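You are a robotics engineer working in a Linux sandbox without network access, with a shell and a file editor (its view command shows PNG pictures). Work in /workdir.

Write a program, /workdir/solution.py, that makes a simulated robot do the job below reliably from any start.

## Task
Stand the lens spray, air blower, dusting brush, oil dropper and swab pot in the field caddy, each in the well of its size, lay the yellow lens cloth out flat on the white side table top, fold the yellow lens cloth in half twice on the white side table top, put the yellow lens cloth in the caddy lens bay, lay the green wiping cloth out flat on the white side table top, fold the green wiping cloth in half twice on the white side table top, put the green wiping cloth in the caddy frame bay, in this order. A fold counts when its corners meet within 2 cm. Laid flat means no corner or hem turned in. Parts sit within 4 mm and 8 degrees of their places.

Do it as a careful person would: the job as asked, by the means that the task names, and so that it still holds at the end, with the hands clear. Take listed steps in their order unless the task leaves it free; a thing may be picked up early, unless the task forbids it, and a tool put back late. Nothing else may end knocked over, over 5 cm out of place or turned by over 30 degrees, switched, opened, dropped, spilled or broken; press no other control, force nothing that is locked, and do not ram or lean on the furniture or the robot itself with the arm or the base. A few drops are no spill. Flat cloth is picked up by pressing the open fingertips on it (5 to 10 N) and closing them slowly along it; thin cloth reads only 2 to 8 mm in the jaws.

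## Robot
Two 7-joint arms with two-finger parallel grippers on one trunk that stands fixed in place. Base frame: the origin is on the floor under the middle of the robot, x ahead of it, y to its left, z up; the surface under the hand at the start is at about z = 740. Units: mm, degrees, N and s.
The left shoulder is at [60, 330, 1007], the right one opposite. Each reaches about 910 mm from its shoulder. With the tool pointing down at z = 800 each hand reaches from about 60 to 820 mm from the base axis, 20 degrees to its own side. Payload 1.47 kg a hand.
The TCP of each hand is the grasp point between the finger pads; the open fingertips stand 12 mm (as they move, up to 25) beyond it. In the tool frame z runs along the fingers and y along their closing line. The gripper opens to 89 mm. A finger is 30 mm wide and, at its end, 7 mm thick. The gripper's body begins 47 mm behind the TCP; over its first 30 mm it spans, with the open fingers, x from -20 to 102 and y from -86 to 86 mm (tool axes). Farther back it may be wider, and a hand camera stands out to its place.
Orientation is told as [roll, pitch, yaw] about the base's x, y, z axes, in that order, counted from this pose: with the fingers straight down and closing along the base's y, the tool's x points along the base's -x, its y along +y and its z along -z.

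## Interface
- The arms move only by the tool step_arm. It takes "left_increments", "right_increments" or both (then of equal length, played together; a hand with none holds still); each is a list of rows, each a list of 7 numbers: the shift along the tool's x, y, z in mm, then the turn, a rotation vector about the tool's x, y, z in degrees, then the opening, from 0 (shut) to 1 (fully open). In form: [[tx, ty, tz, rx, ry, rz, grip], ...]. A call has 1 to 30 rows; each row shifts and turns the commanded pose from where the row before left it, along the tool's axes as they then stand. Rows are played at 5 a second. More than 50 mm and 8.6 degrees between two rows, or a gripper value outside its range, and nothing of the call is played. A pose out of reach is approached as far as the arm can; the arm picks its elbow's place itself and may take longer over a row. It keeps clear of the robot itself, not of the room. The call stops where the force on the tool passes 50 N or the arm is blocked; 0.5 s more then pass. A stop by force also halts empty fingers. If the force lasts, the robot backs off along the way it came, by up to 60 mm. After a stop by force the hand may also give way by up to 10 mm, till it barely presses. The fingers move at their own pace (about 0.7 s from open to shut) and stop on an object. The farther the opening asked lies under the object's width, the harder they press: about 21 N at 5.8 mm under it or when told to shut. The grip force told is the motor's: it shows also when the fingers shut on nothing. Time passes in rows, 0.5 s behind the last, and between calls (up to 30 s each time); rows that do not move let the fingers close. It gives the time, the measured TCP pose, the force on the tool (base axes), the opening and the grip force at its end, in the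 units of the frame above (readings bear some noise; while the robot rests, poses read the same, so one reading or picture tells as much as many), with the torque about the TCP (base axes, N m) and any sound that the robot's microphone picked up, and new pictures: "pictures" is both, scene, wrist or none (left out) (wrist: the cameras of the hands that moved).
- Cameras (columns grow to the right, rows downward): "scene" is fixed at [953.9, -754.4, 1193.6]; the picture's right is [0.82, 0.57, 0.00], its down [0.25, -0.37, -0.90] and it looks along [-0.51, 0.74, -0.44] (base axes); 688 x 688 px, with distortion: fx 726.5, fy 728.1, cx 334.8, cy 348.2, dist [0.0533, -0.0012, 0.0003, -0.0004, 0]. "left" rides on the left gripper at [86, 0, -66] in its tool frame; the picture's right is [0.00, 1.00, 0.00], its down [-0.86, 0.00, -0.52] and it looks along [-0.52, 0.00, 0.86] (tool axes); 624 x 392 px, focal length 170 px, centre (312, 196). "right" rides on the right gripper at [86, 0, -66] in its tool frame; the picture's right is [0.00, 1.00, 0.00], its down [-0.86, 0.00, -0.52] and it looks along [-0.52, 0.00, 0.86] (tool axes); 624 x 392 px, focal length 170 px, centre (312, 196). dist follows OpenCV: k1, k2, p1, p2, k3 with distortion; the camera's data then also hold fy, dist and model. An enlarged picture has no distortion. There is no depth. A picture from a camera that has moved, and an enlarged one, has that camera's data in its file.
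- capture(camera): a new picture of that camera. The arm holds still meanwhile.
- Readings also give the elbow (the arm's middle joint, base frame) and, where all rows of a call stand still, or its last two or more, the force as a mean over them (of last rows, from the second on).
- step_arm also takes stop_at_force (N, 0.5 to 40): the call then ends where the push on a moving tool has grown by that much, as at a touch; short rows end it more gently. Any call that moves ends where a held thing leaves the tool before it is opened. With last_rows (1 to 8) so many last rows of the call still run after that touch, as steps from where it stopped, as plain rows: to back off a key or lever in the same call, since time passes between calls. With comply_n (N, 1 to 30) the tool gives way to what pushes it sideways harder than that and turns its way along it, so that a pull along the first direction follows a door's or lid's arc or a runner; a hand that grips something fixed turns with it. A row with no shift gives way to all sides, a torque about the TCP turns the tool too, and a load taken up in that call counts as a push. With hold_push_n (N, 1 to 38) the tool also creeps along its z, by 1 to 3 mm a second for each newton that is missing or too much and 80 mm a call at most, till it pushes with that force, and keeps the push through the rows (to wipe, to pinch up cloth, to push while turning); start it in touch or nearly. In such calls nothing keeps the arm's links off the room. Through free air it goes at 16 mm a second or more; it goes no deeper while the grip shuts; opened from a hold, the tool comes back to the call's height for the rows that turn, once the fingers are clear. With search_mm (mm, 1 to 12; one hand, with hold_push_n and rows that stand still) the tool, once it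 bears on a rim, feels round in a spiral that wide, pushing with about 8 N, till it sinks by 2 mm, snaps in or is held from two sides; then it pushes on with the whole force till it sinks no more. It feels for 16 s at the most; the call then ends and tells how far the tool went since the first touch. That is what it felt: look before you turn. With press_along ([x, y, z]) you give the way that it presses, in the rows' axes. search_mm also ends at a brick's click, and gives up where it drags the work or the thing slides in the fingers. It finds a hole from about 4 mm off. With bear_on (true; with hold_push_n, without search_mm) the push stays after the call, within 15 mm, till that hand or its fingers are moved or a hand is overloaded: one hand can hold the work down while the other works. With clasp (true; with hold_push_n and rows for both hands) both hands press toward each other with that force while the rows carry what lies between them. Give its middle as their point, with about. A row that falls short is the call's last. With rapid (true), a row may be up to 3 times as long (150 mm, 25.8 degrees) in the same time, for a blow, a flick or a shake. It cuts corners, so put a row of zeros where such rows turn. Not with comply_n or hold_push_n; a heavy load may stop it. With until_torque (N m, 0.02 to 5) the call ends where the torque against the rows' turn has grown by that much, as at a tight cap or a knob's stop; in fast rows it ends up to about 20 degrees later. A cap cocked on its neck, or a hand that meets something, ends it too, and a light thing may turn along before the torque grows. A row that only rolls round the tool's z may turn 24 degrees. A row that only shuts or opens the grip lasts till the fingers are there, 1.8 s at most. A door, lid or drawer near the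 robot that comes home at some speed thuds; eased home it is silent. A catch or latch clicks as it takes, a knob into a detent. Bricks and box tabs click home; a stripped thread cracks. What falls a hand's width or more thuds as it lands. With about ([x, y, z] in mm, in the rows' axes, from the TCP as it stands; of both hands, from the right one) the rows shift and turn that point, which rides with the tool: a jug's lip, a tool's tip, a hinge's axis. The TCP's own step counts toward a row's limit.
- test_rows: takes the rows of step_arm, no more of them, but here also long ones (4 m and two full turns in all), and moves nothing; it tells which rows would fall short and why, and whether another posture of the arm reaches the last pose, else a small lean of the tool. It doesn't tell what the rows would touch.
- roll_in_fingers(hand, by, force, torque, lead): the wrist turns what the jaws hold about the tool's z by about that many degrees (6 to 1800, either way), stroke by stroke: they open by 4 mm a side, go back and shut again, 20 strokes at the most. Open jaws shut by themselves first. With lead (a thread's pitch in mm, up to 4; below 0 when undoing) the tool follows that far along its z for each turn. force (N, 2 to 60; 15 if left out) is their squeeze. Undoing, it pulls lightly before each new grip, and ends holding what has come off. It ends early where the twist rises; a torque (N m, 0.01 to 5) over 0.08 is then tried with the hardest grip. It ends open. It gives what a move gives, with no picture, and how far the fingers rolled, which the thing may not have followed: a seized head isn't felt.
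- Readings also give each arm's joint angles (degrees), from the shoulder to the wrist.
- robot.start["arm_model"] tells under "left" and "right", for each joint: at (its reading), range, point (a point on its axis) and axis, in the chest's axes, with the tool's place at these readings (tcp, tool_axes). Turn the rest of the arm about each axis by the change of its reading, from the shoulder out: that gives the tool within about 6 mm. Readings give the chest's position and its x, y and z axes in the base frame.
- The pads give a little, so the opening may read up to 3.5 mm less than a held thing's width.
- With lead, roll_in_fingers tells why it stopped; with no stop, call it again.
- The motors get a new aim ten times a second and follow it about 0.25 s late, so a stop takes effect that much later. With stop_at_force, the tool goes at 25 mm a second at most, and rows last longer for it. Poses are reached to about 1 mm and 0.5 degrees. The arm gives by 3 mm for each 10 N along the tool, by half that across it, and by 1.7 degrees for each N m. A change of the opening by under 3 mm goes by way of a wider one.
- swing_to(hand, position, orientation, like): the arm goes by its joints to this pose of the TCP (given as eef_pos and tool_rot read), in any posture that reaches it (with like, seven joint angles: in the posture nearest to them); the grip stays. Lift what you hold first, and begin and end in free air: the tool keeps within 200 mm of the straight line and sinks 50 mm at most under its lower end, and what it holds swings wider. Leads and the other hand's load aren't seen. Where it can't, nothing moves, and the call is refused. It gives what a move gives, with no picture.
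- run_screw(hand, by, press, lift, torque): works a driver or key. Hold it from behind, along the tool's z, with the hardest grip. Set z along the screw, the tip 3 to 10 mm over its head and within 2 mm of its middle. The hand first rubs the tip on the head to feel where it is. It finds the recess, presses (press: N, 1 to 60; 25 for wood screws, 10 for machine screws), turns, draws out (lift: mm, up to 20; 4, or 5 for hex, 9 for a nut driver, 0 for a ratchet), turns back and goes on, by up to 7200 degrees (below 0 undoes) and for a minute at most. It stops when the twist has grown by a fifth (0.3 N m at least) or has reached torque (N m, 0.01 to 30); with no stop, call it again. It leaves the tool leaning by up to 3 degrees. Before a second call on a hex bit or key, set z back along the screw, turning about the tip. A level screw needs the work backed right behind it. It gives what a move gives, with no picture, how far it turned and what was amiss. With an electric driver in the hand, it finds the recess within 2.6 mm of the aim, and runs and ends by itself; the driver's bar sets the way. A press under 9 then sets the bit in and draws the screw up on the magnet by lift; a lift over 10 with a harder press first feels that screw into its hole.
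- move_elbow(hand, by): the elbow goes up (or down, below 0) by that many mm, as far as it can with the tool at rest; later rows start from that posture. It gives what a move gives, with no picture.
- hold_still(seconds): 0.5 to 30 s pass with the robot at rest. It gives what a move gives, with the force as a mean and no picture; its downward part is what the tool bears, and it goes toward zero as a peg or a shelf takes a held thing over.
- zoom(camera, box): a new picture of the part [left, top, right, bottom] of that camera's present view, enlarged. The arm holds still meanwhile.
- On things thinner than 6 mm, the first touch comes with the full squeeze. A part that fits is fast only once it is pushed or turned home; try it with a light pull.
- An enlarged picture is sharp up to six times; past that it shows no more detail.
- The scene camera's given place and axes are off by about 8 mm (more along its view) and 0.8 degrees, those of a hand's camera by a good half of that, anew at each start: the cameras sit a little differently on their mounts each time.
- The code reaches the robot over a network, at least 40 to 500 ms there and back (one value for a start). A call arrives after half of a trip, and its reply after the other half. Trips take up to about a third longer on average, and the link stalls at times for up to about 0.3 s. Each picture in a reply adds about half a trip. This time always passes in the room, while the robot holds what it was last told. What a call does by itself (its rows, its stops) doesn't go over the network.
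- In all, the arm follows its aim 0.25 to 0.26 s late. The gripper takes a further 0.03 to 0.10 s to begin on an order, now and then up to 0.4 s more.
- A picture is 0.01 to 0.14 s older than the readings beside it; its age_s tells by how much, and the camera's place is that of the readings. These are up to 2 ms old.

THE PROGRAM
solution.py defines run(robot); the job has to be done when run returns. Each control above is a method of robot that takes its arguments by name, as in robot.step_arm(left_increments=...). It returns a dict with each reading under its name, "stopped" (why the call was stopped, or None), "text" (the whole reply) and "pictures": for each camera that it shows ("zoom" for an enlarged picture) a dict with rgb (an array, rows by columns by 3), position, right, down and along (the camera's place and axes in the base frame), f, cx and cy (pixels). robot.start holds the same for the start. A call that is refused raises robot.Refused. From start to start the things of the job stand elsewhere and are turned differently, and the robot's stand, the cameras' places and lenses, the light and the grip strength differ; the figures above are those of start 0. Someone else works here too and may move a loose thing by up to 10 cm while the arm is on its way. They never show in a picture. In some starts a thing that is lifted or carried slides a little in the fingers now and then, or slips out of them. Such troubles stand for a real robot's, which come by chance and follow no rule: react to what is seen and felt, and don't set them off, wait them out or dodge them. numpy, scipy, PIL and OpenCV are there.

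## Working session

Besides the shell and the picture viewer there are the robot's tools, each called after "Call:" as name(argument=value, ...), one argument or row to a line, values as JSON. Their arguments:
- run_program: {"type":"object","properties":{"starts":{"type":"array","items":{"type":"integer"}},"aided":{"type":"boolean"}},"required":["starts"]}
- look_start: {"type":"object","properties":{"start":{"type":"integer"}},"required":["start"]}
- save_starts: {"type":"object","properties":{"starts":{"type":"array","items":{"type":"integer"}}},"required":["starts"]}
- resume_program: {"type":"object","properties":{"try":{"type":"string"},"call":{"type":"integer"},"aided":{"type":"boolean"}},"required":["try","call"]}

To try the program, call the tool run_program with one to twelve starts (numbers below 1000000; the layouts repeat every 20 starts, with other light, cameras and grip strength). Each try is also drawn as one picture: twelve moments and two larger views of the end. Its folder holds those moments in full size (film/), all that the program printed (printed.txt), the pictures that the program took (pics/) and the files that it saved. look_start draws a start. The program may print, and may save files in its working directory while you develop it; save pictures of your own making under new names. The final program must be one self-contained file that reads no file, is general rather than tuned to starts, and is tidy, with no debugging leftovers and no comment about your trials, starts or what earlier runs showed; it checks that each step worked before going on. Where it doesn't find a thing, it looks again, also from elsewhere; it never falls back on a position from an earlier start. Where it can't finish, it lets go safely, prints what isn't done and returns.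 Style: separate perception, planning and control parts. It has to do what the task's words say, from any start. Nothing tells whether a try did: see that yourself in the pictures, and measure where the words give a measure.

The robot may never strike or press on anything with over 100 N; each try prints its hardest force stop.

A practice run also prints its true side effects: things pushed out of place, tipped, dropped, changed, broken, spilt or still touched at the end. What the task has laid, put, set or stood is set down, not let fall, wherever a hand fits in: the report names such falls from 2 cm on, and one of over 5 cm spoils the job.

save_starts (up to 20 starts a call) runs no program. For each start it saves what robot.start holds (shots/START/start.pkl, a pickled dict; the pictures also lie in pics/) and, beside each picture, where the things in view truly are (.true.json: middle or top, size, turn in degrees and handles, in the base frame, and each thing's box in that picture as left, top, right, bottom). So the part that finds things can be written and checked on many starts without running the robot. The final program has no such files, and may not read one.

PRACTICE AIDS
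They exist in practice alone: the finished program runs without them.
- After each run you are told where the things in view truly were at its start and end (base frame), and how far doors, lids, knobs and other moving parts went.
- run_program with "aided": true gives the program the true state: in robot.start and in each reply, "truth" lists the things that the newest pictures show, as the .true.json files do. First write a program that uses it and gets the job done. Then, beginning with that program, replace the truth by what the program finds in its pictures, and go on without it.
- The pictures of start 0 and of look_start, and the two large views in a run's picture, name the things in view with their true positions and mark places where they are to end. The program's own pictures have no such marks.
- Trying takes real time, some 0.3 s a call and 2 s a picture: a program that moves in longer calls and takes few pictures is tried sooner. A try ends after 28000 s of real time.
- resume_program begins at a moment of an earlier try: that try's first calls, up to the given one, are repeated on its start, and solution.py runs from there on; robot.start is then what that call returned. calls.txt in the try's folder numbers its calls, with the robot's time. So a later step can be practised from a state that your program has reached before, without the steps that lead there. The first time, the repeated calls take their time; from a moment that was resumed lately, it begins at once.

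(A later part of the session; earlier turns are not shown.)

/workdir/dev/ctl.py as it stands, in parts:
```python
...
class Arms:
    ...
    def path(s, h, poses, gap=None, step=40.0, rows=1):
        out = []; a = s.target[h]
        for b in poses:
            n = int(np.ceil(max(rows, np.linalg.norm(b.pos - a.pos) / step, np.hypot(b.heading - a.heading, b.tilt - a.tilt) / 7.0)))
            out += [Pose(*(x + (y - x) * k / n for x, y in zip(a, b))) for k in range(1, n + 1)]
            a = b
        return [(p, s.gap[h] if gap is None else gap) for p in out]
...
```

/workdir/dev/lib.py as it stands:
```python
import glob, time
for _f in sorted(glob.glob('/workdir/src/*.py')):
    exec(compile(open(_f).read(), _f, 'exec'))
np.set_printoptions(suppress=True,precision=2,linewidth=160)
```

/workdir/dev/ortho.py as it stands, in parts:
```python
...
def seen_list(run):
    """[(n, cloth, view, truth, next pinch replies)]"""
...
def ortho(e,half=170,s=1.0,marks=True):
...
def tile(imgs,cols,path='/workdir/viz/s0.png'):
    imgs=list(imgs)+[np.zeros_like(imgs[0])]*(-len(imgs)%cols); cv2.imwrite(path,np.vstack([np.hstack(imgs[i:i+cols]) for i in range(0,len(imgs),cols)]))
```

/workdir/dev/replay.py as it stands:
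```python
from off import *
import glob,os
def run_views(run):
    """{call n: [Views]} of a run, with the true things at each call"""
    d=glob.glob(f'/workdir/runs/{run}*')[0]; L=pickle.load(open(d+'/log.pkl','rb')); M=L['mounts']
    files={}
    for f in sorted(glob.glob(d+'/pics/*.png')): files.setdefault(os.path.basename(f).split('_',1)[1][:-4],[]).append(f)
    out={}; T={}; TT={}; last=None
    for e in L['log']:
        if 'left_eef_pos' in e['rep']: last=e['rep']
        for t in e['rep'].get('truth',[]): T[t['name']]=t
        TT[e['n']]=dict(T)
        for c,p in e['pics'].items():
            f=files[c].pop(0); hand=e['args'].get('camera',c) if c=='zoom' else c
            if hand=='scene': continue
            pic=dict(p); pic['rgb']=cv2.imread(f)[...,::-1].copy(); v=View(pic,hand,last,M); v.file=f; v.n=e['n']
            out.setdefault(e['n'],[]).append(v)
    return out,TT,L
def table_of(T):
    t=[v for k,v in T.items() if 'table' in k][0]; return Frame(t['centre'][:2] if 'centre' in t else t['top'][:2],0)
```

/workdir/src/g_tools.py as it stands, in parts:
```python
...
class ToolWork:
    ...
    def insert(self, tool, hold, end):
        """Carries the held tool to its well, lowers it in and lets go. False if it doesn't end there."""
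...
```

```bash
cd /workdir; cat src/e_plan2.py; cat src/d_cloth.py
```

```text
# ======================================================================================
# Planning: the cloths' ways
# ======================================================================================

LAID_Z = 772.0  # the TCP's height with shut fingertips just over the table
CORNER_GAP = 32.0

# Where a hand pinches: its pose, the jaws' gap, and the way toward the finger that stays in place.
Pinch = namedtuple("Pinch", "pose gap anchor")


def pinch_at(xy, heading, gap, anchor=(0.0, 0.0), floor=0.0):
    return Pinch(pose_at(xy, TABLE_Z + floor + fingertip(gap) + 7, heading), gap, np.array(anchor))


def lane_place(scene, past=0.0, least=310.0):
    """A place in the free strip beside the caddy, along which the cloths are laid: so far past its
    near end, and at least so far ahead of the robot."""
    near_edge = scene.table.origin[0] - TABLE_SIZE[0] / 2
    caddy_side = scene.caddy.to_base(box_corners(CADDY_SIZE))[:, 1].max()
    return np.array([max(near_edge + 30 + past, least), caddy_side + 162])


def within_reach(hand, pose, tilts=(0, 10, 20, 30, 40)):
    """The pose, tilted by as little more as brings it within reach, or else nearest to that."""
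    return max((pose._replace(tilt=pose.tilt + tilt) for tilt in tilts),
               key=lambda trial: min(reach_margin(hand, trial), 8))


def pinch_near(hand, outline, tip, line, heading, margin, scene):
    """The pinch nearest to a tip that has both fingertips on the cloth, the inner one along `line`
    from the outer one. None if the hand can't get there."""
    finger = (CORNER_GAP / 2 + 3.5) * toward(line)
    spots = outline.points[length(outline.points - tip) < 70]
    spots = spots[(np.minimum(outline.depth(spots + finger), outline.depth(spots - finger)) >= margin)
                  & over_table(scene.table, spots, 25)]
    if not len(spots):
        return None
    spot = spots[length(spots - tip).argmin()]
    if spot[1] > scene.table.origin[1] + TABLE_SIZE[1] / 2 - 95:
        return None
    in_caddy = (abs(scene.caddy.to_local(spot)) < CADDY_SIZE / 2).all()
    pinch = pinch_at(spot, heading, CORNER_GAP, toward(line), CADDY_FLOOR * in_caddy)
    pose = within_reach(hand, pinch.pose, (0, 10, -10, 20))
    if reach_margin(hand, pose) < 8 or clearance(pose, CORNER_GAP, scene.blocks()) < 6:
        return None
    return pinch._replace(pose=pose)


def pair_worth(outline, a, b, trailing):
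    """How likely two tips are neighbouring corners, or will at least lay some bare."""
    span = length(a.place - b.place)
    across = (outline.points[::7] - a.place) @ turned(90) @ unit(b.place - a.place)
    beyond = min((across > 8).mean(), (across < -8).mean())
    side_long = np.exp(-((span - CLOTH_SIDE + 11) / 22) ** 2)
    behind = unit((a.place + b.place) / 2 - outline.middle) @ trailing
    return (a.sharpness + b.sharpness + 2 * a.sharpness * b.sharpness * side_long
            + min(span, CLOTH_SIDE) / 100 - 1.5 * (span > CLOTH_SIDE + 16) - 2 * beyond + 0.6 * behind)


def plan_pair(outline, scene, trailing, luck):
    """A Pinch for each hand, at the two tips by which the cloth is best hung out, or None."""
    choices = []
    for left, right in itertools.permutations(outline.tips(), 2):
        turn = abs(wrap(bearing(left.place - right.place) - 90))
        if turn < 95 and length(left.place - right.place) > 170:
            choices.append((pair_worth(outline, left, right, trailing) - turn / 120 + luck(),
                            left.place, right.place))
    margin = 9 if outline.area > 0.43 * CLOTH_SIDE ** 2 else 13
    for worth, left, right in sorted(choices, key=lambda choice: -choice[0]):
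        heading = wrap(bearing(left - right) - 90)
        pinches = {"left": pinch_near("left", outline, left, heading - 90, heading, margin, scene),
                   "right": pinch_near("right", outline, right, heading + 90, heading, margin, scene)}
        if all(pinches.values()) and arms_apart({hand: pinches[hand].pose for hand in HANDS}):
            note('  pair', left, right, worth)
            return pinches
    return None


def plan_single(outline, scene, luck):
    """A Pinch for one hand, at a tip of the cloth if one can be got at, else farther in, or None."""
    tips = sorted(outline.tips(), key=lambda tip: -tip.sharpness - luck())
    inner = outline.points[::max(outline.area // 12, 1)]
    for place in [tip.place for tip in tips] + sorted(inner, key=lambda _: luck()):
        for hand, turn in itertools.product(HANDS, (0, 45, -45, 90)):
            line = bearing(outline.middle - place) + turn
            pinch = pinch_near(hand, outline, place, line, easy_heading(hand, place, line + 90, 180),
                               13, scene)
            if pinch is not None:
                note('  single', hand, place)
                return {hand: pinch}
    return None


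def carried(poses, middle, z, turn=0.0, span=None):
    """The poses of hands that hold a cloth, moved together to have their middle there, turned, and
    set this far apart."""
    centre = np.mean([pose.pos[:2] for pose in poses.values()], axis=0)
    moved = {}
    for hand, pose in poses.items():
        arm = turned(turn) @ (pose.pos[:2] - centre)
        goal = pose_at(middle + (arm if span is None else unit(arm) * span / 2), z, pose.heading + turn)
        moved[hand] = within_reach(hand, goal)
    return moved


def plan_lane_run(scene, way):
    """Where the middle between two hands begins and ends as they lay a cloth along the lane."""
    near = lane_place(scene, 0, 310 if way[0] > 0 else 345)
    return (near, near + 295 * way) if way[0] > 0 else (near - 295 * way, near)


def plan_halving(outline):
    """Pinches at the middles of a flat cloth's left and right edges."""
    middles = outline.edge_middles()
    left, right = middles[middles[:, 1].argmax()], middles[middles[:, 1].argmin()]
    inward, heading = 14.0 * unit(right - left), bearing(left - right)
    return {"left": pinch_at(left + inward, heading, 34.0), "right": pinch_at(right - inward, heading, 34.0)}


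def plan_quartering(outline):
    """A wide pinch at the middle of a halved cloth's fold, which lies on its far side."""
    fold = max(outline.edge_middles(), key=lambda middle: middle[0])
    inward = unit(outline.box.mean(axis=0) - fold)
    return {"right": pinch_at(fold + 16 * inward, bearing(-inward), 62.0)}


def plan_clamping(outline, gap):
    """A pinch with a finger on each side of a quartered cloth's loose corners, which point left."""
    tip, inward = outline.corner_toward(toward(90))
    return {"right": pinch_at(tip + 5 * inward, bearing(-inward), gap)}


def run_to(end, way, stations):
    """Poses on the way to an end pose, at stations given as (distance before the end, height)."""
    return [raised(shifted_by(end, -before * toward(way)), z) for before, z in stations]


def plan_quarter_run(scene, pose):
    """The lift that tips the pinched fold up, so that the corners hang together, and the run that then
    lays the cloth across the lane. It touches down at a flat angle, or a corner would tuck under."""
    lift = [pose_at(pose.pos[:2] - back * toward(pose.heading), z, pose.heading, tilt) for back, z, tilt in
            ((0, 783, 12), (8, 813, 32), (30, 853, 55), (55, 893, 70), (65, 940, 70))]
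    end = pose_at(lane_place(scene, 100, 485) - (0, 105), 0, 0, 57)
    run = run_to(end, -90, ((260, 940), (260, 922), (160, 897), (25, 788), (0, 774)))
    return lift + run[:2], run[2:]


def plan_bay_run(scene, cloth, pose):
    """The lift by the loose corners, and the run that lays the cloth along the diagonal of its bay."""
    way = scene.caddy.angle - 47
    lift = run_to(pose, pose.heading, ((30, 830), (110, 945), (110, 1000)))
    run = run_to(pose_at(scene.caddy.to_base(cloth.bay) + 66 * toward(way), 0, way), way,
                 ((170, 1000), (170, 970), (165, 935), (135, 895), (20, 795), (0, 776)))
    return lift + run[:2], run[2:]


# ======================================================================================
# Perception: the cloths
# ======================================================================================

# A point that juts out of an outline, and how much (0 to 1) it looks like a corner of the cloth.
Tip = namedtuple("Tip", "place sharpness")


class Outline:
    """The shape that a cloth shows from above, on a grid of 1 mm that begins at `origin`."""

    def __init__(self, contour, shape, origin):
        self.mask = cv2.drawContours(np.zeros(shape, np.uint8), [contour], 0, 1, -1)
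        self.origin, self.rim = origin, contour[:, 0, ::-1] + origin
        self.points = np.argwhere(self.mask) + origin
        self.middle, self.area = self.points.mean(axis=0), len(self.points)
        self._depths = cv2.distanceTransform(self.mask, cv2.DIST_L2, 5)
        box = cv2.minAreaRect(self.rim.astype(np.float32))
        self.box, self.size = cv2.boxPoints(box).astype(float), np.sort(box[1])

    def _at(self, image, points):
        cells = np.moveaxis(np.asarray(points) - self.origin, -1, 0)
        return ndimage.map_coordinates(image, cells, order=1)

    def depth(self, points):
        """How far inside the outline each point lies."""
        return self._at(self._depths, points)

    def openings(self, radius):
        """The outline's inner angle at each point of its rim, judged within this radius."""
        disc = (length(plane_grid((-radius,) * 2, (radius + 1,) * 2, 1.0, 0.0)) <= radius) * 1.0
        return 360 * self._at(cv2.filter2D(self.mask.astype(np.float32), -1, disc / disc.sum()), self.rim)

    def tips(self):
        near, far = self.openings(16), self.openings(36)
        jutting, tips = 165.0 - (near + far) / 2, []
        while jutting.max() > 0 and len(tips) < 10:
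            index = jutting.argmax()
            blunt = max(near[index] - 8, far[index])
            tips.append(Tip(self.rim[index], float(1 / (1 + np.exp((blunt - 110) / 6)))))
            jutting[length(self.rim - self.rim[index]) < 40] = 0.0
        return tips

    def corners(self):
        """Where the sides meet, if each goes on as it runs some way short of the corner."""
        corners = []
        for index, corner in enumerate(self.box):
            ways = unit(self.box[[index - 1, index - 3]] - corner)
            rim = (self.rim - corner) @ ways.T
            lines = []
            for along, inward in (rim.T, rim.T[::-1]):
                side = (along > 40) & (along < 125) & (inward < self.size[0] / 2)
                lines.append(np.polyfit(along[side], inward[side], 1) if side.sum() > 9 else (0, 0))
            (slope_a, offset_a), (slope_b, offset_b) = np.clip(lines, (-0.2, 0), (0.2, 30))
            corners.append(corner + np.linalg.solve([[-slope_a, 1], [1, -slope_b]],
                                                    [offset_a, offset_b]) @ ways)
        return np.array(corners)

    def corner_gaps(self):
        """How much is missing of each corner."""
        corners = self.corners()
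        return length(self.rim[:, None] - corners).min(axis=0) * (self.depth(corners) == 0)

    def edge_middles(self):
        return (self.box + np.roll(self.box, 1, axis=0)) / 2

    def corner_toward(self, way):
        """The tip of the corner that points most nearly this way, and the diagonal from it inward."""
        index = (self.box @ way).argmax()
        inward = unit(self.box[index - 2] - self.box[index])
        along = self.points @ inward
        end = self.points[along < along.min() + 20].mean(axis=0)
        return end + (along.min() + 3 - end @ inward) * inward, inward

    def is_flat(self):
        return (self.size[0] > CLOTH_SIDE - 10 and self.area > 0.925 * CLOTH_SIDE ** 2
                and self.corner_gaps().max() < 12)

    def is_halved(self):
        return (abs(self.size - (CLOTH_SIDE / 2, CLOTH_SIDE)).max() < 14
                and self.area > 0.92 * self.size.prod())

    def is_quartered(self):
        return abs(self.size - CLOTH_SIDE / 2).max() < 22 and self.area > 0.8 * self.size.prod()


def over_table(table, points, margin):
    return (abs(table.to_local(points)) < TABLE_SIZE / 2 - margin).all(axis=-1)


def find_cloth(views, cloth, table):
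    """Roughly where a cloth lies on the table, as its middle and radius, or None."""
    points = table_grid(table, TABLE_Z + 10)
    seen = sum(view.sample(view.free, points) for view in views)
    votes = sum(view.sample(view.paint(cloth.colour) * view.free, points) for view in views)
    labels, count = ndimage.label(votes > 0.5 * np.maximum(seen, 1.0))
    patch = max((points[labels == label, :2] for label in range(1, count + 1)), key=len, default=[])
    if len(patch) < 120:
        return None
    return patch.mean(axis=0), float(np.percentile(length(patch - patch.mean(axis=0)), 90))


def find_outline(view, cloth, table, place):
    """A cloth's outline round a place seen from above (or None), and whether all of it shows."""
    grid = plane_grid(place[:2] - 330, place[:2] + 330, 1.0, place[2])
    mask = (view.sample(view.paint(cloth.colour), grid) > 0.5) & over_table(table, grid, -20)
    mask = cv2.morphologyEx(mask.astype(np.uint8), cv2.MORPH_CLOSE, np.ones((3, 3)))
    contours, _ = cv2.findContours(mask, cv2.RETR_EXTERNAL, cv2.CHAIN_APPROX_NONE)
    contour = max(contours, key=cv2.contourArea, default=None)
    if contour is None or cv2.contourArea(contour) < 2000:
        return None, False
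    shown = ndimage.binary_erosion(view.sample(view.free, grid) > 0.99, np.ones((7, 7)))
    whole = bool(shown[contour[:, 0, 1], contour[:, 0, 0]].all())
    return Outline(contour, mask.shape, grid[0, 0, :2]), whole
```

```bash
cd /workdir; cat dev/ortho.py dev/seq.py dev/exp.py dev/harness.py; python3 dev/seq.py 048; ls runs | tail -20
```

```text
from replay import *
import re
def seen_list(run):
    """[(n, cloth, view, truth, next pinch replies)]"""
    V,TT,L=run_views(run); d=glob.glob(f'/workdir/runs/{run}*')[0]; R={e['n']:e['rep'] for e in L['log']}; out=[]
    for l in open(d+'/printed.txt'):
        if 'SEEN' in l:
            n=int(l[1:].split()[0]); c=CLOTHS['green' in l]; k=max(m for m in V if m<=n and 'zoom' in V[m][0].file); out.append(dict(n=n,cloth=c,view=V[k][0],T=TT[n].get(c.name),pinch=None,table=table_of(TT[0]),run=d[-3:]))
        if '  pinched' in l and out and out[-1]['pinch'] is None:
            n=int(l[1:].split()[0]); out[-1]['pinch']=(R[n-1],R[n])
    return out
def ortho(e,half=170,s=1.0,marks=True):
    v=e['view']; o,_=find_outline(v,e['cloth'],e['table'],742); m=o.middle; k=np.arange(half,-half,-1/s)
    G=np.stack(np.meshgrid(m[0]+k,m[1]+k,indexing='ij'),-1); rgb=cv2.imread(v.file); P=at_height(G,742)
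    img=np.dstack([v.sample(rgb[...,i].astype(np.float32),P) for i in range(3)]).clip(0,255).astype(np.uint8).copy()
    px=lambda p:(int((m[1]+half-p[1])*s),int((m[0]+half-p[0])*s))
    if marks:
        if e['T']:
            for c in e['T']['own_corners']: cv2.circle(img,px(c),3,(0,0,255) if c[2]<748 else (255,0,255),-1)
        if e['pinch']:
            for h in HANDS:
                p,A=read_pose(e['pinch'][0],h)
                if p[2]<790:
                    g=e['pinch'][0][h+'_finger_gap']/2
                    for sg in (1,-1): cv2.polylines(img,[np.array([px(p+A@(x,sg*y,25)) for x,y in ((15,g),(15,g+7),(-15,g+7),(-15,g))])],True,(255,255,255) if e['pinch'][1][h+'_finger_gap']>.5 else (0,0,0),1)
    cv2.putText(img,f"{e['run']} {e['n']} {e['T'] and e['T']['lies_open']}",(3,12),0,.45,(255,0,0),1)
    return img
def tile(imgs,cols,path='/workdir/viz/s0.png'):
    imgs=list(imgs)+[np.zeros_like(imgs[0])]*(-len(imgs)%cols); cv2.imwrite(path,np.vstack([np.hstack(imgs[i:i+cols]) for i in range(0,len(imgs),cols)]))
import sys,glob,re
for d in sorted(glob.glob(f'/workdir/runs/{sys.argv[1]}*')):
    out=''; 
    for l in open(d+'/printed.txt'):
        if 'SEEN' in l:
            m=re.search(r'SEEN (\w).*open ([\d.]+)',l); out+=' %s%d'%(m[1],float(m[2])*100) if m else ' ?'
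        elif '  pair' in l: out+=' P'
        elif '  single' in l: out+=' S'
        elif 'not pinched' in l: out+='x'
        elif 'left the tool' in l: out+='!'
        elif 'leant' in l and not out.endswith('#'): out+='#'
        elif ' span ' in l: m=l.split('span')[1].split(); out+='(%.0f,%.0f)'%(float(m[1]),float(m[2]))
        elif 'STEP' in l: m=l.split('STEP')[1].split(); out+=' %s%s'%(m[0][0].upper(),'+' if m[2]=='True' else '-')
        elif 'TROUBLE' in l: out+=' |\n     '
    print(d[-3:],out.rstrip())
from rs import *
import glob
def variant(base,V):
    n=max(int(d.split('/')[-1][:3]) for d in glob.glob('/workdir/runs/[0-9]*'))
    return V[min(n-base,len(V)-1)]
def look_t(arms,c,label,hand='right'):
    arms.look(hand); note(label,'sp %.0f/%.0f'%(spread(c),spread(c,3)),true_state(c))
def iron(w,o,hand='right',push=8):
    arms=w.arms; b=o.box[np.argsort(o.box[:,0])][2:]; b=b[np.argsort(b[:,1])]; u=unit(b[1]-b[0]); inw=turned(90)@u
    for s in np.linspace(22,length(b[1]-b[0])-22,6):
        p=pose_at(b[0]+s*u+8*inw,PINCH_Z+20,bearing(u))
        arms.go(hand,raised(p,max(arms.pose[hand].pos[2],800)) if s>23 else raised(p,900),p,gap=0.)
        arms.go(hand,raised(p,762),stop_at_force=push); arms.go(hand,raised(p,800))
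def quarter(w,c,o,gap=40.,inset=16,tilt=45,skew=0,push=8,log=True,slow=1.,early=0):
    arms=w.arms; m=o.edge_middles(); f=m[m[:,0].argmax()]; inw=unit(o.box.mean(0)-f)
    if not w.pinch({'right':Pinch(pose_at(f+inset*inw,PINCH_Z+(gap>50)*3,bearing(-inw)),gap,np.zeros(2))},push=push): return
    pose=arms.pose['right']; run=[p._replace(tilt=tilt,heading=90+skew,pos=p.pos+(0,0,0)) for p in plan_quarter_run(w.scene)]
    if early: w.glide(*[pose_at(pose.pos[:2]+d*inw,768+h,pose.heading,min(t,early)) for d,h,t in ((0,15,12),(8,45,32),(30,85,55),(55,125,70),(65,172,70))],run[0],rest=1)
    else: w.glide(pose_at(pose.pos[:2]+10*inw,850,pose.heading,.3*tilt),pose_at(pose.pos[:2]+40*inw,940,.7*pose.heading+.3*(90+skew),.8*tilt),run[0],rest=1,step=44*slow)
    if log: look_t(arms,c,'hang')
    w.glide(*run[1:],step=35*slow)
    w.release(['right'],20.); w.place=run[-1].pos[:2]-(64,0); o=w.look(c); note('RESULT %.0f/%.0f'%(spread(c),spread(c,3))); return o
def leaned(pose,way,ang):
    """fingers trail behind a hand that moves along way"""
    R=Rotation.from_rotvec(np.radians(ang)*np.r_[toward(way+90),0]).as_matrix()@tool_axes(*pose[1:])
    h,d,r=Rotation.from_matrix(R).as_euler('ZYX',degrees=True)
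    return Pose(pose.pos,pose.heading+wrap(h-pose.heading),-d,wrap(r-180))
def quarter2(w,c,o,gap=62.,inset=16,tilt=52,early=70,lean=0,st=((245,935),(220,905),(135,865),(30,788),(0,774)),head=90):
    arms=w.arms; m=o.edge_middles(); f=m[m[:,0].argmax()]; inw=unit(o.box.mean(0)-f)
    if not w.pinch({'right':Pinch(pose_at(f+inset*inw,PINCH_Z+2,bearing(-inw)),gap,np.zeros(2))},push=8): return
    pose=arms.pose['right']; end=plan_quarter_run(w.scene)[-1].pos[:2]+(-5,0)
    run=[leaned(pose_at(end-(b,0),z+lean*.3*(z<780),head,tilt),0,lean*k) for (b,z),k in zip(st,(0,.2,.6,1,1))]
    w.glide(*[pose_at(pose.pos[:2]+d*inw,768+h,pose.heading,min(t,early)) for d,h,t in ((0,15,12),(8,45,32),(30,85,55),(55,125,70),(65,172,70))],run[0],rest=1)
    look_t(arms,c,'hang'); w.glide(*run[1:],step=35)
    w.release(['right'],20.); w.place=end-(64,0); o=w.look(c); note('RESULT %.0f/%.0f'%(spread(c),spread(c,3))); return o
def jog(w,c,o,depth=20,to=24,gap=80.):
    arms=w.arms; i=o.box[:,0].argmin(); u=unit(o.box[i-2]-o.box[i]); tip=tc(c)[:,:2].mean(0); P=tip+(depth-15)*u
    w.lookout.free_hand('right'); p=pose_at(P,800,bearing(u)); arms.go('right',raised(p,900),p,gap=gap); arms.go('right',raised(p,750),stop_at_force=2)
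    z0=arms.position('right')[2]+fingertip(0)-fingertip(gap)-fingertip(0)+1.0
    arms.play({'right':[(raised(p,z0+fingertip(g)),g) for g in [*np.linspace(gap,to,8),to,to,*np.linspace(to,gap,4)]]})
    arms.go('right',raised(p,850)); o=w.look(c); note('JOG %.0f/%.0f'%(spread(c),spread(c,3))); return o
def flank(w,c,o,side=-1,inner=34,gap=50,roll=1.5,push=5,way=180):
    arms=w.arms; i=o.box[:,0].argmax(); j=max(((i+1)%4,(i-1)%4),key=lambda k:side*o.box[k][1]); e=(o.box[i]+o.box[j])/2; u=unit(o.box.mean(0)-e)
    near=o.rim[abs((o.rim-e)@turned(90)@u)<15]; e=e+u*((near-e)@u).min()
    H=easy_heading('right',e,bearing(u)+90,180)
    if not sweep(w,'right',e,u,inner=inner,gap=gap,push=push,roll=roll,head=H): return
    look_t(arms,c,'pinched'); p=arms.pose['right']; B=w.scene.caddy.to_base(c.bay); H2=easy_heading('right',B,H+way-bearing(-u)); f=toward(way); end=B+40*f
    run=[pose_at(end-b*f,z,H2) for b,z in ((115,925),(112,880),(95,860),(20,795),(0,777))]
    w.glide(pose_at(p.pos[:2]+20*u,820,H),pose_at(p.pos[:2]+70*u,900,H),pose_at(p.pos[:2]+70*u,925,H+.2*(H2-H)),run[0],rest=1)
    look_t(arms,c,'hang'); scene_peek(arms.robot,arms.position('right')-(0,0,70),120); w.glide(*run[1:],step=30); w.release(['right'],20.); w.place=B; o=w.look(c); note('BAY %.0f/%.0f'%(spread(c),spread(c,3))); return o
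def tipcarry(w,c,o,mode='diag',inner=30,gap=48,roll=3.,push=6,cover=20,tilt=0,way=-133,rel=20.):
    arms=w.arms; i=o.box[:,0].argmin(); u=unit(o.box[i-2]-o.box[i]); C=tc(c)[:,:2]; tip=C.mean(0)
    if mode=='diag': H=wrap(bearing(u)-90); ok=sweep(w,'right',tip,u,inner=inner,gap=gap,push=push,roll=roll,head=H)
    if mode=='side': H=bearing(u); ok=w.pinch({'right':Pinch(pose_at(tip+(cover-15)*u,PINCH_Z+4,H),70.,np.zeros(2))},push=4)
    if not ok: return
    look_t(arms,c,'pinched'); p=arms.pose['right']; B=w.scene.caddy.to_base(c.bay); H2=easy_heading('right',B,H+way-bearing(-u)); f=toward(way); end=B+66*f
    run=[pose_at(end-b*f,z,H2,tilt) for b,z in ((170,970),(165,935),(135,895),(20,795),(0,776))]
    w.glide(pose_at(p.pos[:2]+30*u,830,H),pose_at(p.pos[:2]+110*u,945,H),pose_at(p.pos[:2]+110*u,970,H+.2*(H2-H)),run[0],rest=1)
    look_t(arms,c,'hang'); scene_peek(arms.robot,arms.position('right')-(0,0,90),130); w.glide(*run[1:],step=30); w.release(['right'],rel); w.place=B; o=w.look(c); note('BAY %.0f/%.0f'%(spread(c),spread(c,3))); return o
import lib, pickle, traceback, os
from lib import *
class Spy:
    def __init__(s,robot):
        s.r=robot; s.start=robot.start; s.Refused=robot.Refused; s.T={}; s.log=[]; s.n=0; s.t=0; s.t0=time.time(); s.note(robot.start,'start',{})
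    def note(s,rep,name,k):
        for t in rep.get('truth',[]): s.T[t['name']]=t
        s.t=rep.get('t',s.t)
        pics={c:{a:b for a,b in p.items() if a!='rgb'} for c,p in rep.get('pictures',{}).items()}
        s.log.append(dict(n=s.n,name=name,args={a:b for a,b in k.items() if 'incre' not in a},rep={a:b for a,b in rep.items() if a not in('pictures','arm_model')},pics=pics))
        if rep.get('stopped') and 'as was asked' not in rep['stopped']: print(f'  [{s.n}] STOP:',rep['stopped'][:160])
        for l in rep['text'].split('\n'):
            if name!='start' and not l.startswith(('left_','right_','chest','t:')) and 'joints allow' not in l and 'stopped in' not in l and 'times; it has' not in l and 'mean' not in l and 'so far' not in l and l.strip(): print(f'  [{s.n}] >',l[:200])
        return rep
    def __getattr__(s,n):
        def f(**k):
            rep=getattr(s.r,n)(**k); s.n+=1
            return s.note(rep,n,k)
        return f
SPY=None
def fmt(a):
    if isinstance(a,(float,np.floating)): return '%.2f'%a
    if isinstance(a,np.ndarray): return str(np.round(a,1).tolist()).replace(' ','')
    if isinstance(a,dict): return ' '.join(f'{k}:{fmt(v)}' for k,v in a.items())
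    if isinstance(a,(tuple,list)): return '('+' '.join(fmt(v) for v in a)+')'
    return str(a)
def note(*a): print(f'[{SPY.n} t{SPY.t:.0f} r{time.time()-SPY.t0:.0f}]',*map(fmt,a))
def truth(thing,n=2): return np.array(SPY.T.get(thing.name,{}).get('centre',[np.nan]*3)[:n])
def truth_tilt(thing): return SPY.T.get(thing.name,{}).get('tilt')
def corners(cloth): return np.array(SPY.T.get(cloth.name,{}).get('own_corners',[[np.nan]*3]*4))
def true_state(cloth):
    t=SPY.T.get(cloth.name)
    return '' if t is None else f"open {t['lies_open']} top {t['top_z']} "+str([[int(v) for v in c] for c in t['own_corners']]).replace(' ','')
def spreads(cloth):
    C=corners(cloth)
    if np.isnan(C).any(): return ''
    D=length(C[:,None]-C); X=length((C[:,None]-C)[...,:2]); t=SPY.T[cloth.name]['lies_open']
    if D.max()<90: return 'SP %.0f/%.0f'%(X.max(),D.max())
    return 'PAIRS %.0f'%np.sort(D,1)[:,1].max() if t<.6 and np.sort(D,1)[:,1].max()<60 else ''
lib.spreads=spreads
lib.note,lib.truth,lib.truth_tilt,lib.corners,lib.true_state=note,truth,truth_tilt,corners,true_state
def wrapped(robot,body,quiet=True):
    global SPY
    SPY=Spy(robot); made=[]
    if 'arm_model' not in robot.start: robot.start['arm_model']=pickle.load(open('/workdir/shots/0/start.pkl','rb'))['arm_model']
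    robot.start.setdefault('chest position',[0,0,1007.2]); init=Arms.__init__
    def hook(s,r): init(s,r); made.append(s)
    Arms.__init__=hook
    try: body(SPY)
    except Exception: traceback.print_exc(file=__import__('sys').stdout)
    pickle.dump(dict(log=SPY.log,mounts=made[0].mounts if made else None),open('log.pkl','wb'))
    note('END')
    if quiet: print(' '*2100)
120 ! y27 S y44 Px y44 P!(264,-39) y38 S y55 P(148,-52) y74 P(151,-82) y90 P(178,-6) y93 P(151,8) y91
121 !
122 ! y27 S y45 P(189,-23) y46 P(162,-6) y44 S# y41 P(225,-58) y62 Px y56 Px y52 Px y55
124 ! y27 S y28 P(218,-30) y46 P(211,2) y53 P(195,-3) y49 P(183,9) y51 P(216,0) y70 Px y66 P(208,15) y71
125  y27 S y33 P(220,-25) y45 S y53 P(202,-19) y57 P(194,-1) y56 P(166,-8) y65 P(163,1) y64 P(159,-98) y75
126  y27 S y40 P!(262,-8) y34 P(185,-84) y46 P(204,4) y50 P(222,1) y48 P(210,-1) y49 P(209,0) y50 P(151,-54) y68
128  y27 S y40 Px y39 P(263,-8) y40 Px y41 Px y40 P(176,-8) y46 P!(267,8) y32 P(216,-88) y56
130  y27 S y36 P(189,-11) y55 P(169,-40) y85 P#(141,-89)# y87 P(152,0) y94 y50 H+ y25 Q+ y25 E+ y22 P- Sx y22 S y42 P(196,-29) y76 P(180,2) y89 P(180,1) y90 P(177,7) y90 P(172,-2) y88 P(179,-19) y86
132  y27 S y37 P(228,-20) y48 Sx y50 S y39 P(169,-46) y83 P(179,20) y92 y48 H+ y26 Q+ y26 E+ y23 P+ g26 S g63 P(177,-4) g70 P(178,14) g97 g50 H+ g28 Q+ g27 E+ g25 P+
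134  y27 S y34 P(181,-28) y39 P(157,-0) y46 P(140,0) y44 P(135,-86) y62 P(190,-65) y65 P(176,-0) y66 P(182,-2) y88
135  y27 S y32 P(200,-34) y55 P(200,5) y59 P(194,-71) y68 P(163,-1) y87 P(154,-83) y94 y49 H+ y26 Q+ y25 E+ y21 P- S y41 P(218,-29) y30 Sx y30 S y42 P(228,-22) y54 S y55 P(197,-50) y43 P(139,-33) y46
138  y27 S y43 P(146,-54) y72 P(168,-35) y80 P(164,-79) y90 P(145,3) y85 P(151,-5) y89 P(151,1) y88 P(183,-94) y86
047_start125
047_start126
047_start128
047_start130
047_start132
047_start134
047_start135
047_start138
048_start120
048_start121
048_start122
048_start124
048_start125
048_start126
048_start128
048_start130
048_start132
048_start134
048_start135
048_start138
```

```bash
cd /workdir; cat src/f_arms.py; sed -n 1,130p src/g_tools.py; cat dev/whole.py src/i_job.py
```

```text
# ======================================================================================
# Control: the arms
# ======================================================================================

ROW_SHIFT, ROW_TURN, ROWS_A_CALL = 48.0, 8.3, 30
LEFT_LEAN = (22.0, 56.0)  # keeps the left elbow away from the wall beside the table


class Arms:
    """Moves the hands from Pose to Pose and takes their cameras' pictures."""

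    def __init__(self, robot):
        self.robot, self.reply = robot, robot.start
        self.models = {hand: ArmModel(robot.start, hand) for hand in HANDS}
        self.mounts = {hand: np.zeros(6) for hand in HANDS}
        self.gap = {hand: FULL_GAP for hand in HANDS}
        self.aim, self.pose = {}, {}
        for hand in HANDS:
            self._take_reading(hand)

    def _take_reading(self, hand):
        """Goes on from where the hand is measured to be. The wrist joint tells the heading's lap."""
        pos, axes = self.aim[hand] = read_pose(self.reply, hand)
        wrist = self.joints(hand)[6] * (1 if hand == "left" else -1)
        about = bearing(pos - SHOULDER[hand]) + wrist
        heading, dip, roll = Rotation.from_matrix(axes).as_euler("ZYX", degrees=True)
        self.pose[hand] = Pose(pos, about + wrap(heading - about), -dip, wrap(roll - 180.0))

    def _follow_reading(self, hand):
        """Keeps the believed command near the readings, so that small misses don't add up."""
        (pos, axes), (read_pos, read_axes) = self.aim[hand], read_pose(self.reply, hand)
        turn = Rotation.from_matrix(axes.T @ read_axes).as_rotvec()
        if length(read_pos - pos) > 8.0 or length(turn) > np.radians(3.0):
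            self._take_reading(hand)
        else:
            self.aim[hand] = (pos + 0.25 * (read_pos - pos),
                              axes @ Rotation.from_rotvec(0.25 * turn).as_matrix())

    def position(self, hand):
        return np.array(self.reply[hand + "_eef_pos"], float)

    def lifted(self, hand, z):
        """The hand's present pose, raised to this height if it is lower."""
        return raised(self.pose[hand], max(self.pose[hand].pos[2], z))

    def force(self, hand):
        return np.array(self.reply[hand + "_force"], float)

    def joints(self, hand):
        return np.array(self.reply[hand + "_joint angles"], float)

    def opening(self, hand):
        return float(self.reply[hand + "_finger_gap"])

    def play(self, tracks, **options):
        """Plays equally long lists of (Pose, gap), one for each hand. Gives the reason of a stop, if any."""
        while any(tracks.values()):
            count, rows = ROWS_A_CALL, {}
            if "left" in tracks:
                count = self._mind_left_elbow([pose for pose, _ in tracks["left"][:count]])
            for hand, track in tracks.items():
                pos, axes = self.aim[hand]
                rows[hand + "_increments"] = []
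                for pose, gap in track[:count]:
                    shift = axes.T @ (pose.pos - pos)
                    turn = Rotation.from_matrix(axes.T @ tool_axes(*pose[1:]))
                    turn = turn.as_rotvec(degrees=True)
                    shift *= min(1.0, ROW_SHIFT / max(length(shift), 1e-9))
                    turn *= min(1.0, ROW_TURN / max(length(turn), 1e-9))
                    rows[hand + "_increments"].append(np.r_[shift, turn, gap / FULL_GAP].tolist())
                    pos = pos + axes @ shift
                    axes = axes @ Rotation.from_rotvec(turn, degrees=True).as_matrix()
                self.aim[hand], self.pose[hand], self.gap[hand] = (pos, axes), pose, gap
            self.reply = self.robot.step_arm(**rows, **options)
            fell_short = re.search(r"out of reach.*?row (\d+)", self.reply["text"])
            count = int(fell_short[1]) if fell_short else count
            for hand in tracks:
                if self.reply["stopped"] or fell_short or "hold_push_n" in options:
                    self._take_reading(hand)
                else:
                    self._follow_reading(hand)
            if self.reply["stopped"]:
                return self.reply["stopped"]
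            tracks = {hand: track[count:] for hand, track in tracks.items()}
        return None

    def follow(self, routes, gap=None, step=44.0, eased=False, rest=0, **options):
        """Takes each hand through its list of poses, in step with the other one."""
        keys = np.array([[np.hstack(pose) for pose in (self.pose[hand], *route)]
                         for hand, route in routes.items()])
        legs = np.diff(keys, axis=1)
        effort = np.maximum(length(legs[..., :3]) / step, length(legs[..., 3:]) / 7.8).max(axis=0)
        if eased:
            marks = np.r_[0.0, np.cumsum(effort + 1e-6)]
            count = int(np.ceil(marks[-1] * np.pi / 2))
            times = marks[-1] * (1 - np.cos(np.pi * np.arange(1, count + 1) / count)) / 2
        else:
            marks = np.r_[0.0, np.cumsum(np.maximum(np.ceil(effort), 1))]
            times = np.arange(1, marks[-1] + 1)
        times = np.r_[times, [marks[-1]] * rest]
        tracks = {}
        for hand, key in zip(routes, keys):
            states = np.array([np.interp(times, marks, column) for column in key.T]).T
            opening = self.gap[hand] if gap is None else gap
            tracks[hand] = [(Pose(state[:3], *state[3:]), opening) for state in states]
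        return self.play(tracks, **options)

    def go(self, hand, *poses, **options):
        return self.follow({hand: poses}, **options)

    def set_gaps(self, hands, gap, rows=1, **options):
        """Opens or shuts the fingers evenly over so many rows."""
        return self.play({hand: [(self.pose[hand], float(value))
                                 for value in np.linspace(self.gap[hand], gap, rows + 1)[1:]]
                          for hand in hands}, **options)

    def reached(self, hand, pose, within=6.0):
        return length(self.position(hand) - pose.pos) < within

    def _mind_left_elbow(self, poses):
        """Sets the left elbow so that it keeps its lean; gives for how many of these poses it will."""
        low, high = LEFT_LEAN
        for may_set in (True, False):
            leans = self.models["left"].leans_along(self.joints("left"), poses)
            strays = (leans < min(low, leans[0] - 3)) | (leans > max(high, leans[0] + 3))
            if not strays.any():
                return len(poses)
            if may_set:
                self.lean_elbow("left", np.clip(leans[0] + (low + high - leans.min() - leans.max()) / 2,
                                                low + 3, high - 3))
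        return max(int(strays.argmax()) - 1, 2)

    def lean_elbow(self, hand, goal):
        model, angles = self.models[hand], self.joints(hand)
        overturned = hand == "left" and angles[1] > 0 and angles[0] > 0
        if overturned:
            angles = wrap(angles * (1, -1, 1, 1, 1, 1, 1) + (180, 0, 180, 0, 0, 0, 0))
        lean, wanted = model.lean(angles), model.with_lean(angles, goal)
        if lean < 10 or overturned: note('  lean', hand, lean, goal, model.lean(wanted), overturned)
        if lean < 10 or overturned:
            self._swing(hand, wanted)
        elif abs(lean - model.lean(wanted)) > 4:
            elbows = [model.links(each)[0][3] for each in (angles, wanted)]
            self.reply = self.robot.move_elbow(hand=hand, by=float(elbows[1][2] - elbows[0][2]))

    def untwist_right_arm(self):
        """Brings the right arm back to its plain posture if it has begun to wind up. Needs free air."""
        angles, pose = self.joints("right"), self.pose["right"]
        ahead = bearing(pose.pos - SHOULDER["right"])
        if abs(self.models["right"].lean(angles)) > 12 or max(abs(angles[2]), abs(angles[4])) > 70:
            note('  untwist', angles)
            self._swing("right", np.array([ahead, 0, 0, 120, 0, 70, ahead - pose.heading]))

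    def _swing(self, hand, like):
        try:
            self.reply = self.robot.swing_to(hand=hand, position=self.reply[hand + "_eef_pos"],
                                             orientation=self.reply[hand + "_tool_rot"],
                                             like=like.tolist())
        except self.robot.Refused:
            return
        self._take_reading(hand)

    def views(self):
        """The hand pictures that came with the last reply."""
        return [View(picture, hand, self.reply, self.mounts)
                for hand, picture in self.reply["pictures"].items() if hand in HANDS]

    def look(self, hand, points=None):
        """A new picture of a hand's camera, enlarged to frame the points if any are given."""
        if points is None:
            picture = self.robot.capture(camera=hand)["pictures"][hand]
        else:
            box = framing_box(*read_pose(self.reply, hand), points)
            picture = self.robot.zoom(camera=hand, box=box)["pictures"]["zoom"]
        return View(picture, hand, self.reply, self.mounts)


# ======================================================================================
# Control: looking round, and standing the tools in their wells
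# ======================================================================================

PARK = {"left": pose_at((300, 340), 1230, 0, 10), "right": pose_at((360, -300), 1000, 0, 15)}


class Lookout:
    """Keeps the scene up to date."""

    def __init__(self, arms):
        self.arms, self.scene = arms, Scene()

    def visit(self, gap=None, pictures="wrist", **poses):
        """Takes the empty hands up and over to these poses and gives the pictures from there."""
        arms = self.arms
        arms.follow({hand: [arms.lifted(hand, HOVER_Z), pose] for hand, pose in poses.items()},
                    gap=gap, rest=3, pictures=pictures)
        views = arms.views()
        if "right" in poses:
            arms.untwist_right_arm()
        return views

    def free_hand(self, hand):
        """Parks the other hand, out of this one's way."""
        other = HANDS[hand == "left"]
        if not self.arms.reached(other, PARK[other]):
            self.visit(pictures="none", **{other: PARK[other]})

    def first_look(self):
        """Calibrates the hand cameras and finds the table, the caddy and the tools."""
        arms, scene = self.arms, self.scene
        views = arms.views()
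        side = {hand: np.sign(arms.pose[hand].heading) for hand in HANDS}
        inward = (max(arms.position("left")[0], 500), min(arms.position("left")[1], 280))
        arms.go("left", pose_at(inward, 1020, 150 * side["left"]))
        arms.lean_elbow("left", np.mean(LEFT_LEAN))
        for left, right in ((((460, 270), 980, 90 * side["left"]), ((440, -110), 960, 95 * side["right"])),
                            (((440, 280), 1000, 0, 10), ((440, -110), 980, 0)),
                            (((500, 260), 960, -60), ((480, -150), 950, -80))):
            views += self.visit(left=pose_at(*left), right=pose_at(*right))
        arms.mounts.update(calibrate_mounts(views))
        scene.table = find_table(views) or Frame((560, 0), 0)
        views += self.look_over(0)
        arms.mounts.update(calibrate_mounts(views))
        scene.table = find_table(views)
        note('mounts', arms.mounts, 'table', scene.table.origin, scene.table.angle)
        if scene.table is None:
            raise Trouble("the white side table was not found")
        self.find_caddy(views)
        self.find_tools(views)
        for cloth in CLOTHS:
            middle, radius = self.find_cloth(cloth, views)
            note(cloth.name, middle, radius, truth(cloth))
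            scene.heaps[cloth] = Block(Frame(middle, 0), np.zeros(2), radius, TABLE_Z + 30)

    def look_over(self, round_number):
        """Pictures of the whole table, from other places in each round."""
        def over(x, y, z, heading, tilt):
            shift = 45.0 * toward(130.0 * round_number) * (round_number > 0)
            x, y = self.scene.table.to_base((x, y)) + shift
            return pose_at((np.clip(x, 400, 700), min(y, 280)), z, heading + 15 * (round_number % 3), tilt)

        return (self.visit(left=over(-160, 150, 980, 0, 30), right=over(-120, -260, 950, -10, 30))
                + self.visit(left=over(-30, 130, 970, 20, 20), right=over(70, -250, 950, 20, 30)))

    def find_caddy(self, views=None):
        for round_number in range(1, 4):
            views = views or self.look_over(round_number)
            caddy = find_caddy(views)
            if caddy is not None:
                views.sort(key=lambda view: length(view.place[:2] - caddy.to_base((150, 0))))
                self.scene.caddy, quality = fit_caddy(views[:3], caddy, 8.0)
                note('caddy', self.scene.caddy.origin, self.scene.caddy.angle, quality)
                if quality > 0.25:
                    return
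            views = None
        raise Trouble("the caddy was not found")

    def check_caddy(self, hand):
        """Measures the caddy from a hand that is over its wells. False if it isn't there."""
        corners = self.scene.caddy.to_base([(60, -95), (60, 95), (230, -95), (230, 95)])
        view = self.arms.look(hand, at_height(corners, TABLE_Z + CADDY_RIM))
        caddy, quality = fit_caddy([view], self.scene.caddy, 5.0)
        note('  caddy', caddy.to_base((150, 0)) - self.scene.caddy.to_base((150, 0)), caddy.angle, quality)
        if quality > 0.18:
            self.scene.caddy = caddy
        return quality > 0.18

    def find_tools(self, views=None, round_number=1, doubted=None):
        """Finds each tool anew that isn't in its well. The doubted one may well have fallen over."""
        scene = self.scene
        views = views or self.look_over(round_number)
        for tool in TOOLS:
            if tool not in scene.seated:
                stance, like = find_standing(views, tool, scene.table)
                note(tool.name, stance and stance.foot[:2] - truth(tool), like)
                sure = like > (0.3 if tool == doubted else 0.13)
                scene.loose[tool] = stance if sure else self.search(tool, views)

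    def search(self, tool, views):
        """Looks closely at each place that shows a tool's colour. Gives its stance, or None."""
        scene = self.scene
        fits = [fit_fallen(views, tool, spot) for spot in colour_spots(views, tool, scene.table)]
        note('  search', [(stance.foot + tool_height(tool) / 2 * stance.axis, like) for stance, like in fits], truth(tool, 3))
        for stance, _ in sorted(fits, key=lambda fit: -fit[1])[:3]:
            spot = stance.foot + main_band(tool)[1] * stance.axis
            stance, like = fit_fallen(self.circle_round(spot), tool, spot)
            note('  close', stance.foot + tool_height(tool) / 2 * stance.axis, stance.axis * 100, like, truth(tool, 3), truth_tilt(tool))
            if like > 0.15:
                if stance.axis[2] > 0.98 and length(stance.foot - scene.seat(tool).foot) < 7:
                    scene.seated.add(tool)
                return standing(stance.foot, stance.foot[2]) if stance.axis[2] > 0.99 else stance
        return None

    def find_cloth(self, cloth, views=None):
        for round_number in range(1, 4):
            found = find_cloth(views or self.look_over(round_number), cloth, self.scene.table)
            if found is not None:
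                return found
            views = None
        raise Trouble(f"the {cloth.name} was not found")

    def cloth_outline(self, cloth, place):
        """Looks at a cloth from straight above, beginning where it is believed to be."""
        arms, scene, best = self.arms, self.scene, None
        for count in range(4):
            by_caddy = scene.caddy.to_local(place)[1] < CADDY_SIZE[1] / 2
            hand, other = HANDS[::-1] if by_caddy else HANDS
            pose = viewing_pose(place, 290 if by_caddy else 370, 0, 10)
import sys; sys.path.insert(0,'/workdir/dev')
from harness import *
def body(robot):
    lib.FOLDING_TRIES=2; lib.LAYING_TRIES=8
    lib.run(robot)
def run(robot): wrapped(robot,body)


# ======================================================================================
# The job
# ======================================================================================

def clear_hands(arms, lookout, tools):
    """Sets down whatever a hand still holds, and parks both hands."""
    for hand in HANDS:
        if arms.gap[hand] < arms.opening(hand) - 1.0:
            tools.give_up_load(hand)
    lookout.visit(FULL_GAP / 2, "none", **PARK)


def run(robot):
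    arms = Arms(robot)
    lookout = Lookout(arms)
    tools, cloths = ToolWork(arms, lookout), ClothWork(arms, lookout)
    steps = [("look over the table", lookout.first_look),
             ("stand the five tools in their wells", tools.stand_in_wells)]
    steps += [(f"lay flat, fold and stow the {cloth.name}", functools.partial(cloths.stow, cloth))
              for cloth in CLOTHS]
    try:
        while steps:
            steps[0][1]()
            print("Done:", steps.pop(0)[0])
    except (Trouble, robot.Refused) as trouble:
        print("Stopped:", trouble)
        for name, _ in steps:
            print("Not done:", name)
    clear_hands(arms, lookout, tools)
```

```bash
cd /workdir/dev; sed -i 's/find_outline(v,e\[.cloth.\],e\[.table.\],742)/find_outline(v,e["cloth"],e["table"],np.r_[np.mean(e["T"]["own_corners"],0)[:2],742])/' ortho.py; cat > /tmp/v1.py <<'E'
import sys; sys.path.insert(0,'/workdir/dev')
from ortho import *
imgs=[]
for r in sys.argv[1:]:
    S=seen_list(r)[:8]
    row=[ortho(e,150,0.8) for e in S]
    imgs+=row+[np.zeros_like(row[0])]*(8-len(row))
tile(imgs,8)
E
python3 /tmp/v1.py 048_start124 048_start125 048_start126 048_start134 048_start138 048_start132; sed -n 130,160p ../src/g_tools.py
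```

```text
            pose = viewing_pose(place, 290 if by_caddy else 370, 0, 10)
            pose.pos[1] = min(pose.pos[1], scene.table.origin[1] + TABLE_SIZE[1] / 2 - 120)
            while reach_margin(hand, pose) < 10 and pose.pos[0] > 400:
                pose.pos[0] -= 20
            self.visit(None, "none", **{hand: pose, other: PARK[other]})
            frame = place + box_corners((260 if by_caddy else 360) + 80 * count)
            view = arms.look(hand, at_height(frame, TABLE_Z))
            outline, whole = find_outline(view, cloth, scene.table,
                                          at_height(place, TABLE_Z + 2 + CADDY_FLOOR * by_caddy))
            if outline is not None and whole and length(outline.middle - place) < 70:
                return outline
            best = outline or best
            place = self.find_cloth(cloth)[0] if outline is None else outline.middle
        if best is None:
            raise Trouble(f"the {cloth.name} was not found")
        return best

    def circle_round(self, spot):
        """Enlarged pictures of a spot from three sides."""
        hand = "left" if spot[1] > 0 and length((spot - SHOULDER["right"])[:2]) > 720 else "right"
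        ahead, views = bearing(spot - SHOULDER[hand]), []
        self.free_hand(hand)
        for turn in (180, -70, 70):
            pose = viewing_pose(spot[:2] + 85 * toward(ahead + turn), 295, ahead)
            pose.pos[1] = min(pose.pos[1], PARK["left"].pos[1])
            while reach_margin(hand, pose) < 10 and length(pose.pos[:2]) > 500:
                pose.pos[:2] -= 20 * toward(ahead)
            self.visit(FULL_GAP, "none", **{hand: pose})
            views.append(self.arms.look(hand, spot + at_height(box_corners(180), 0)))
        return views
```

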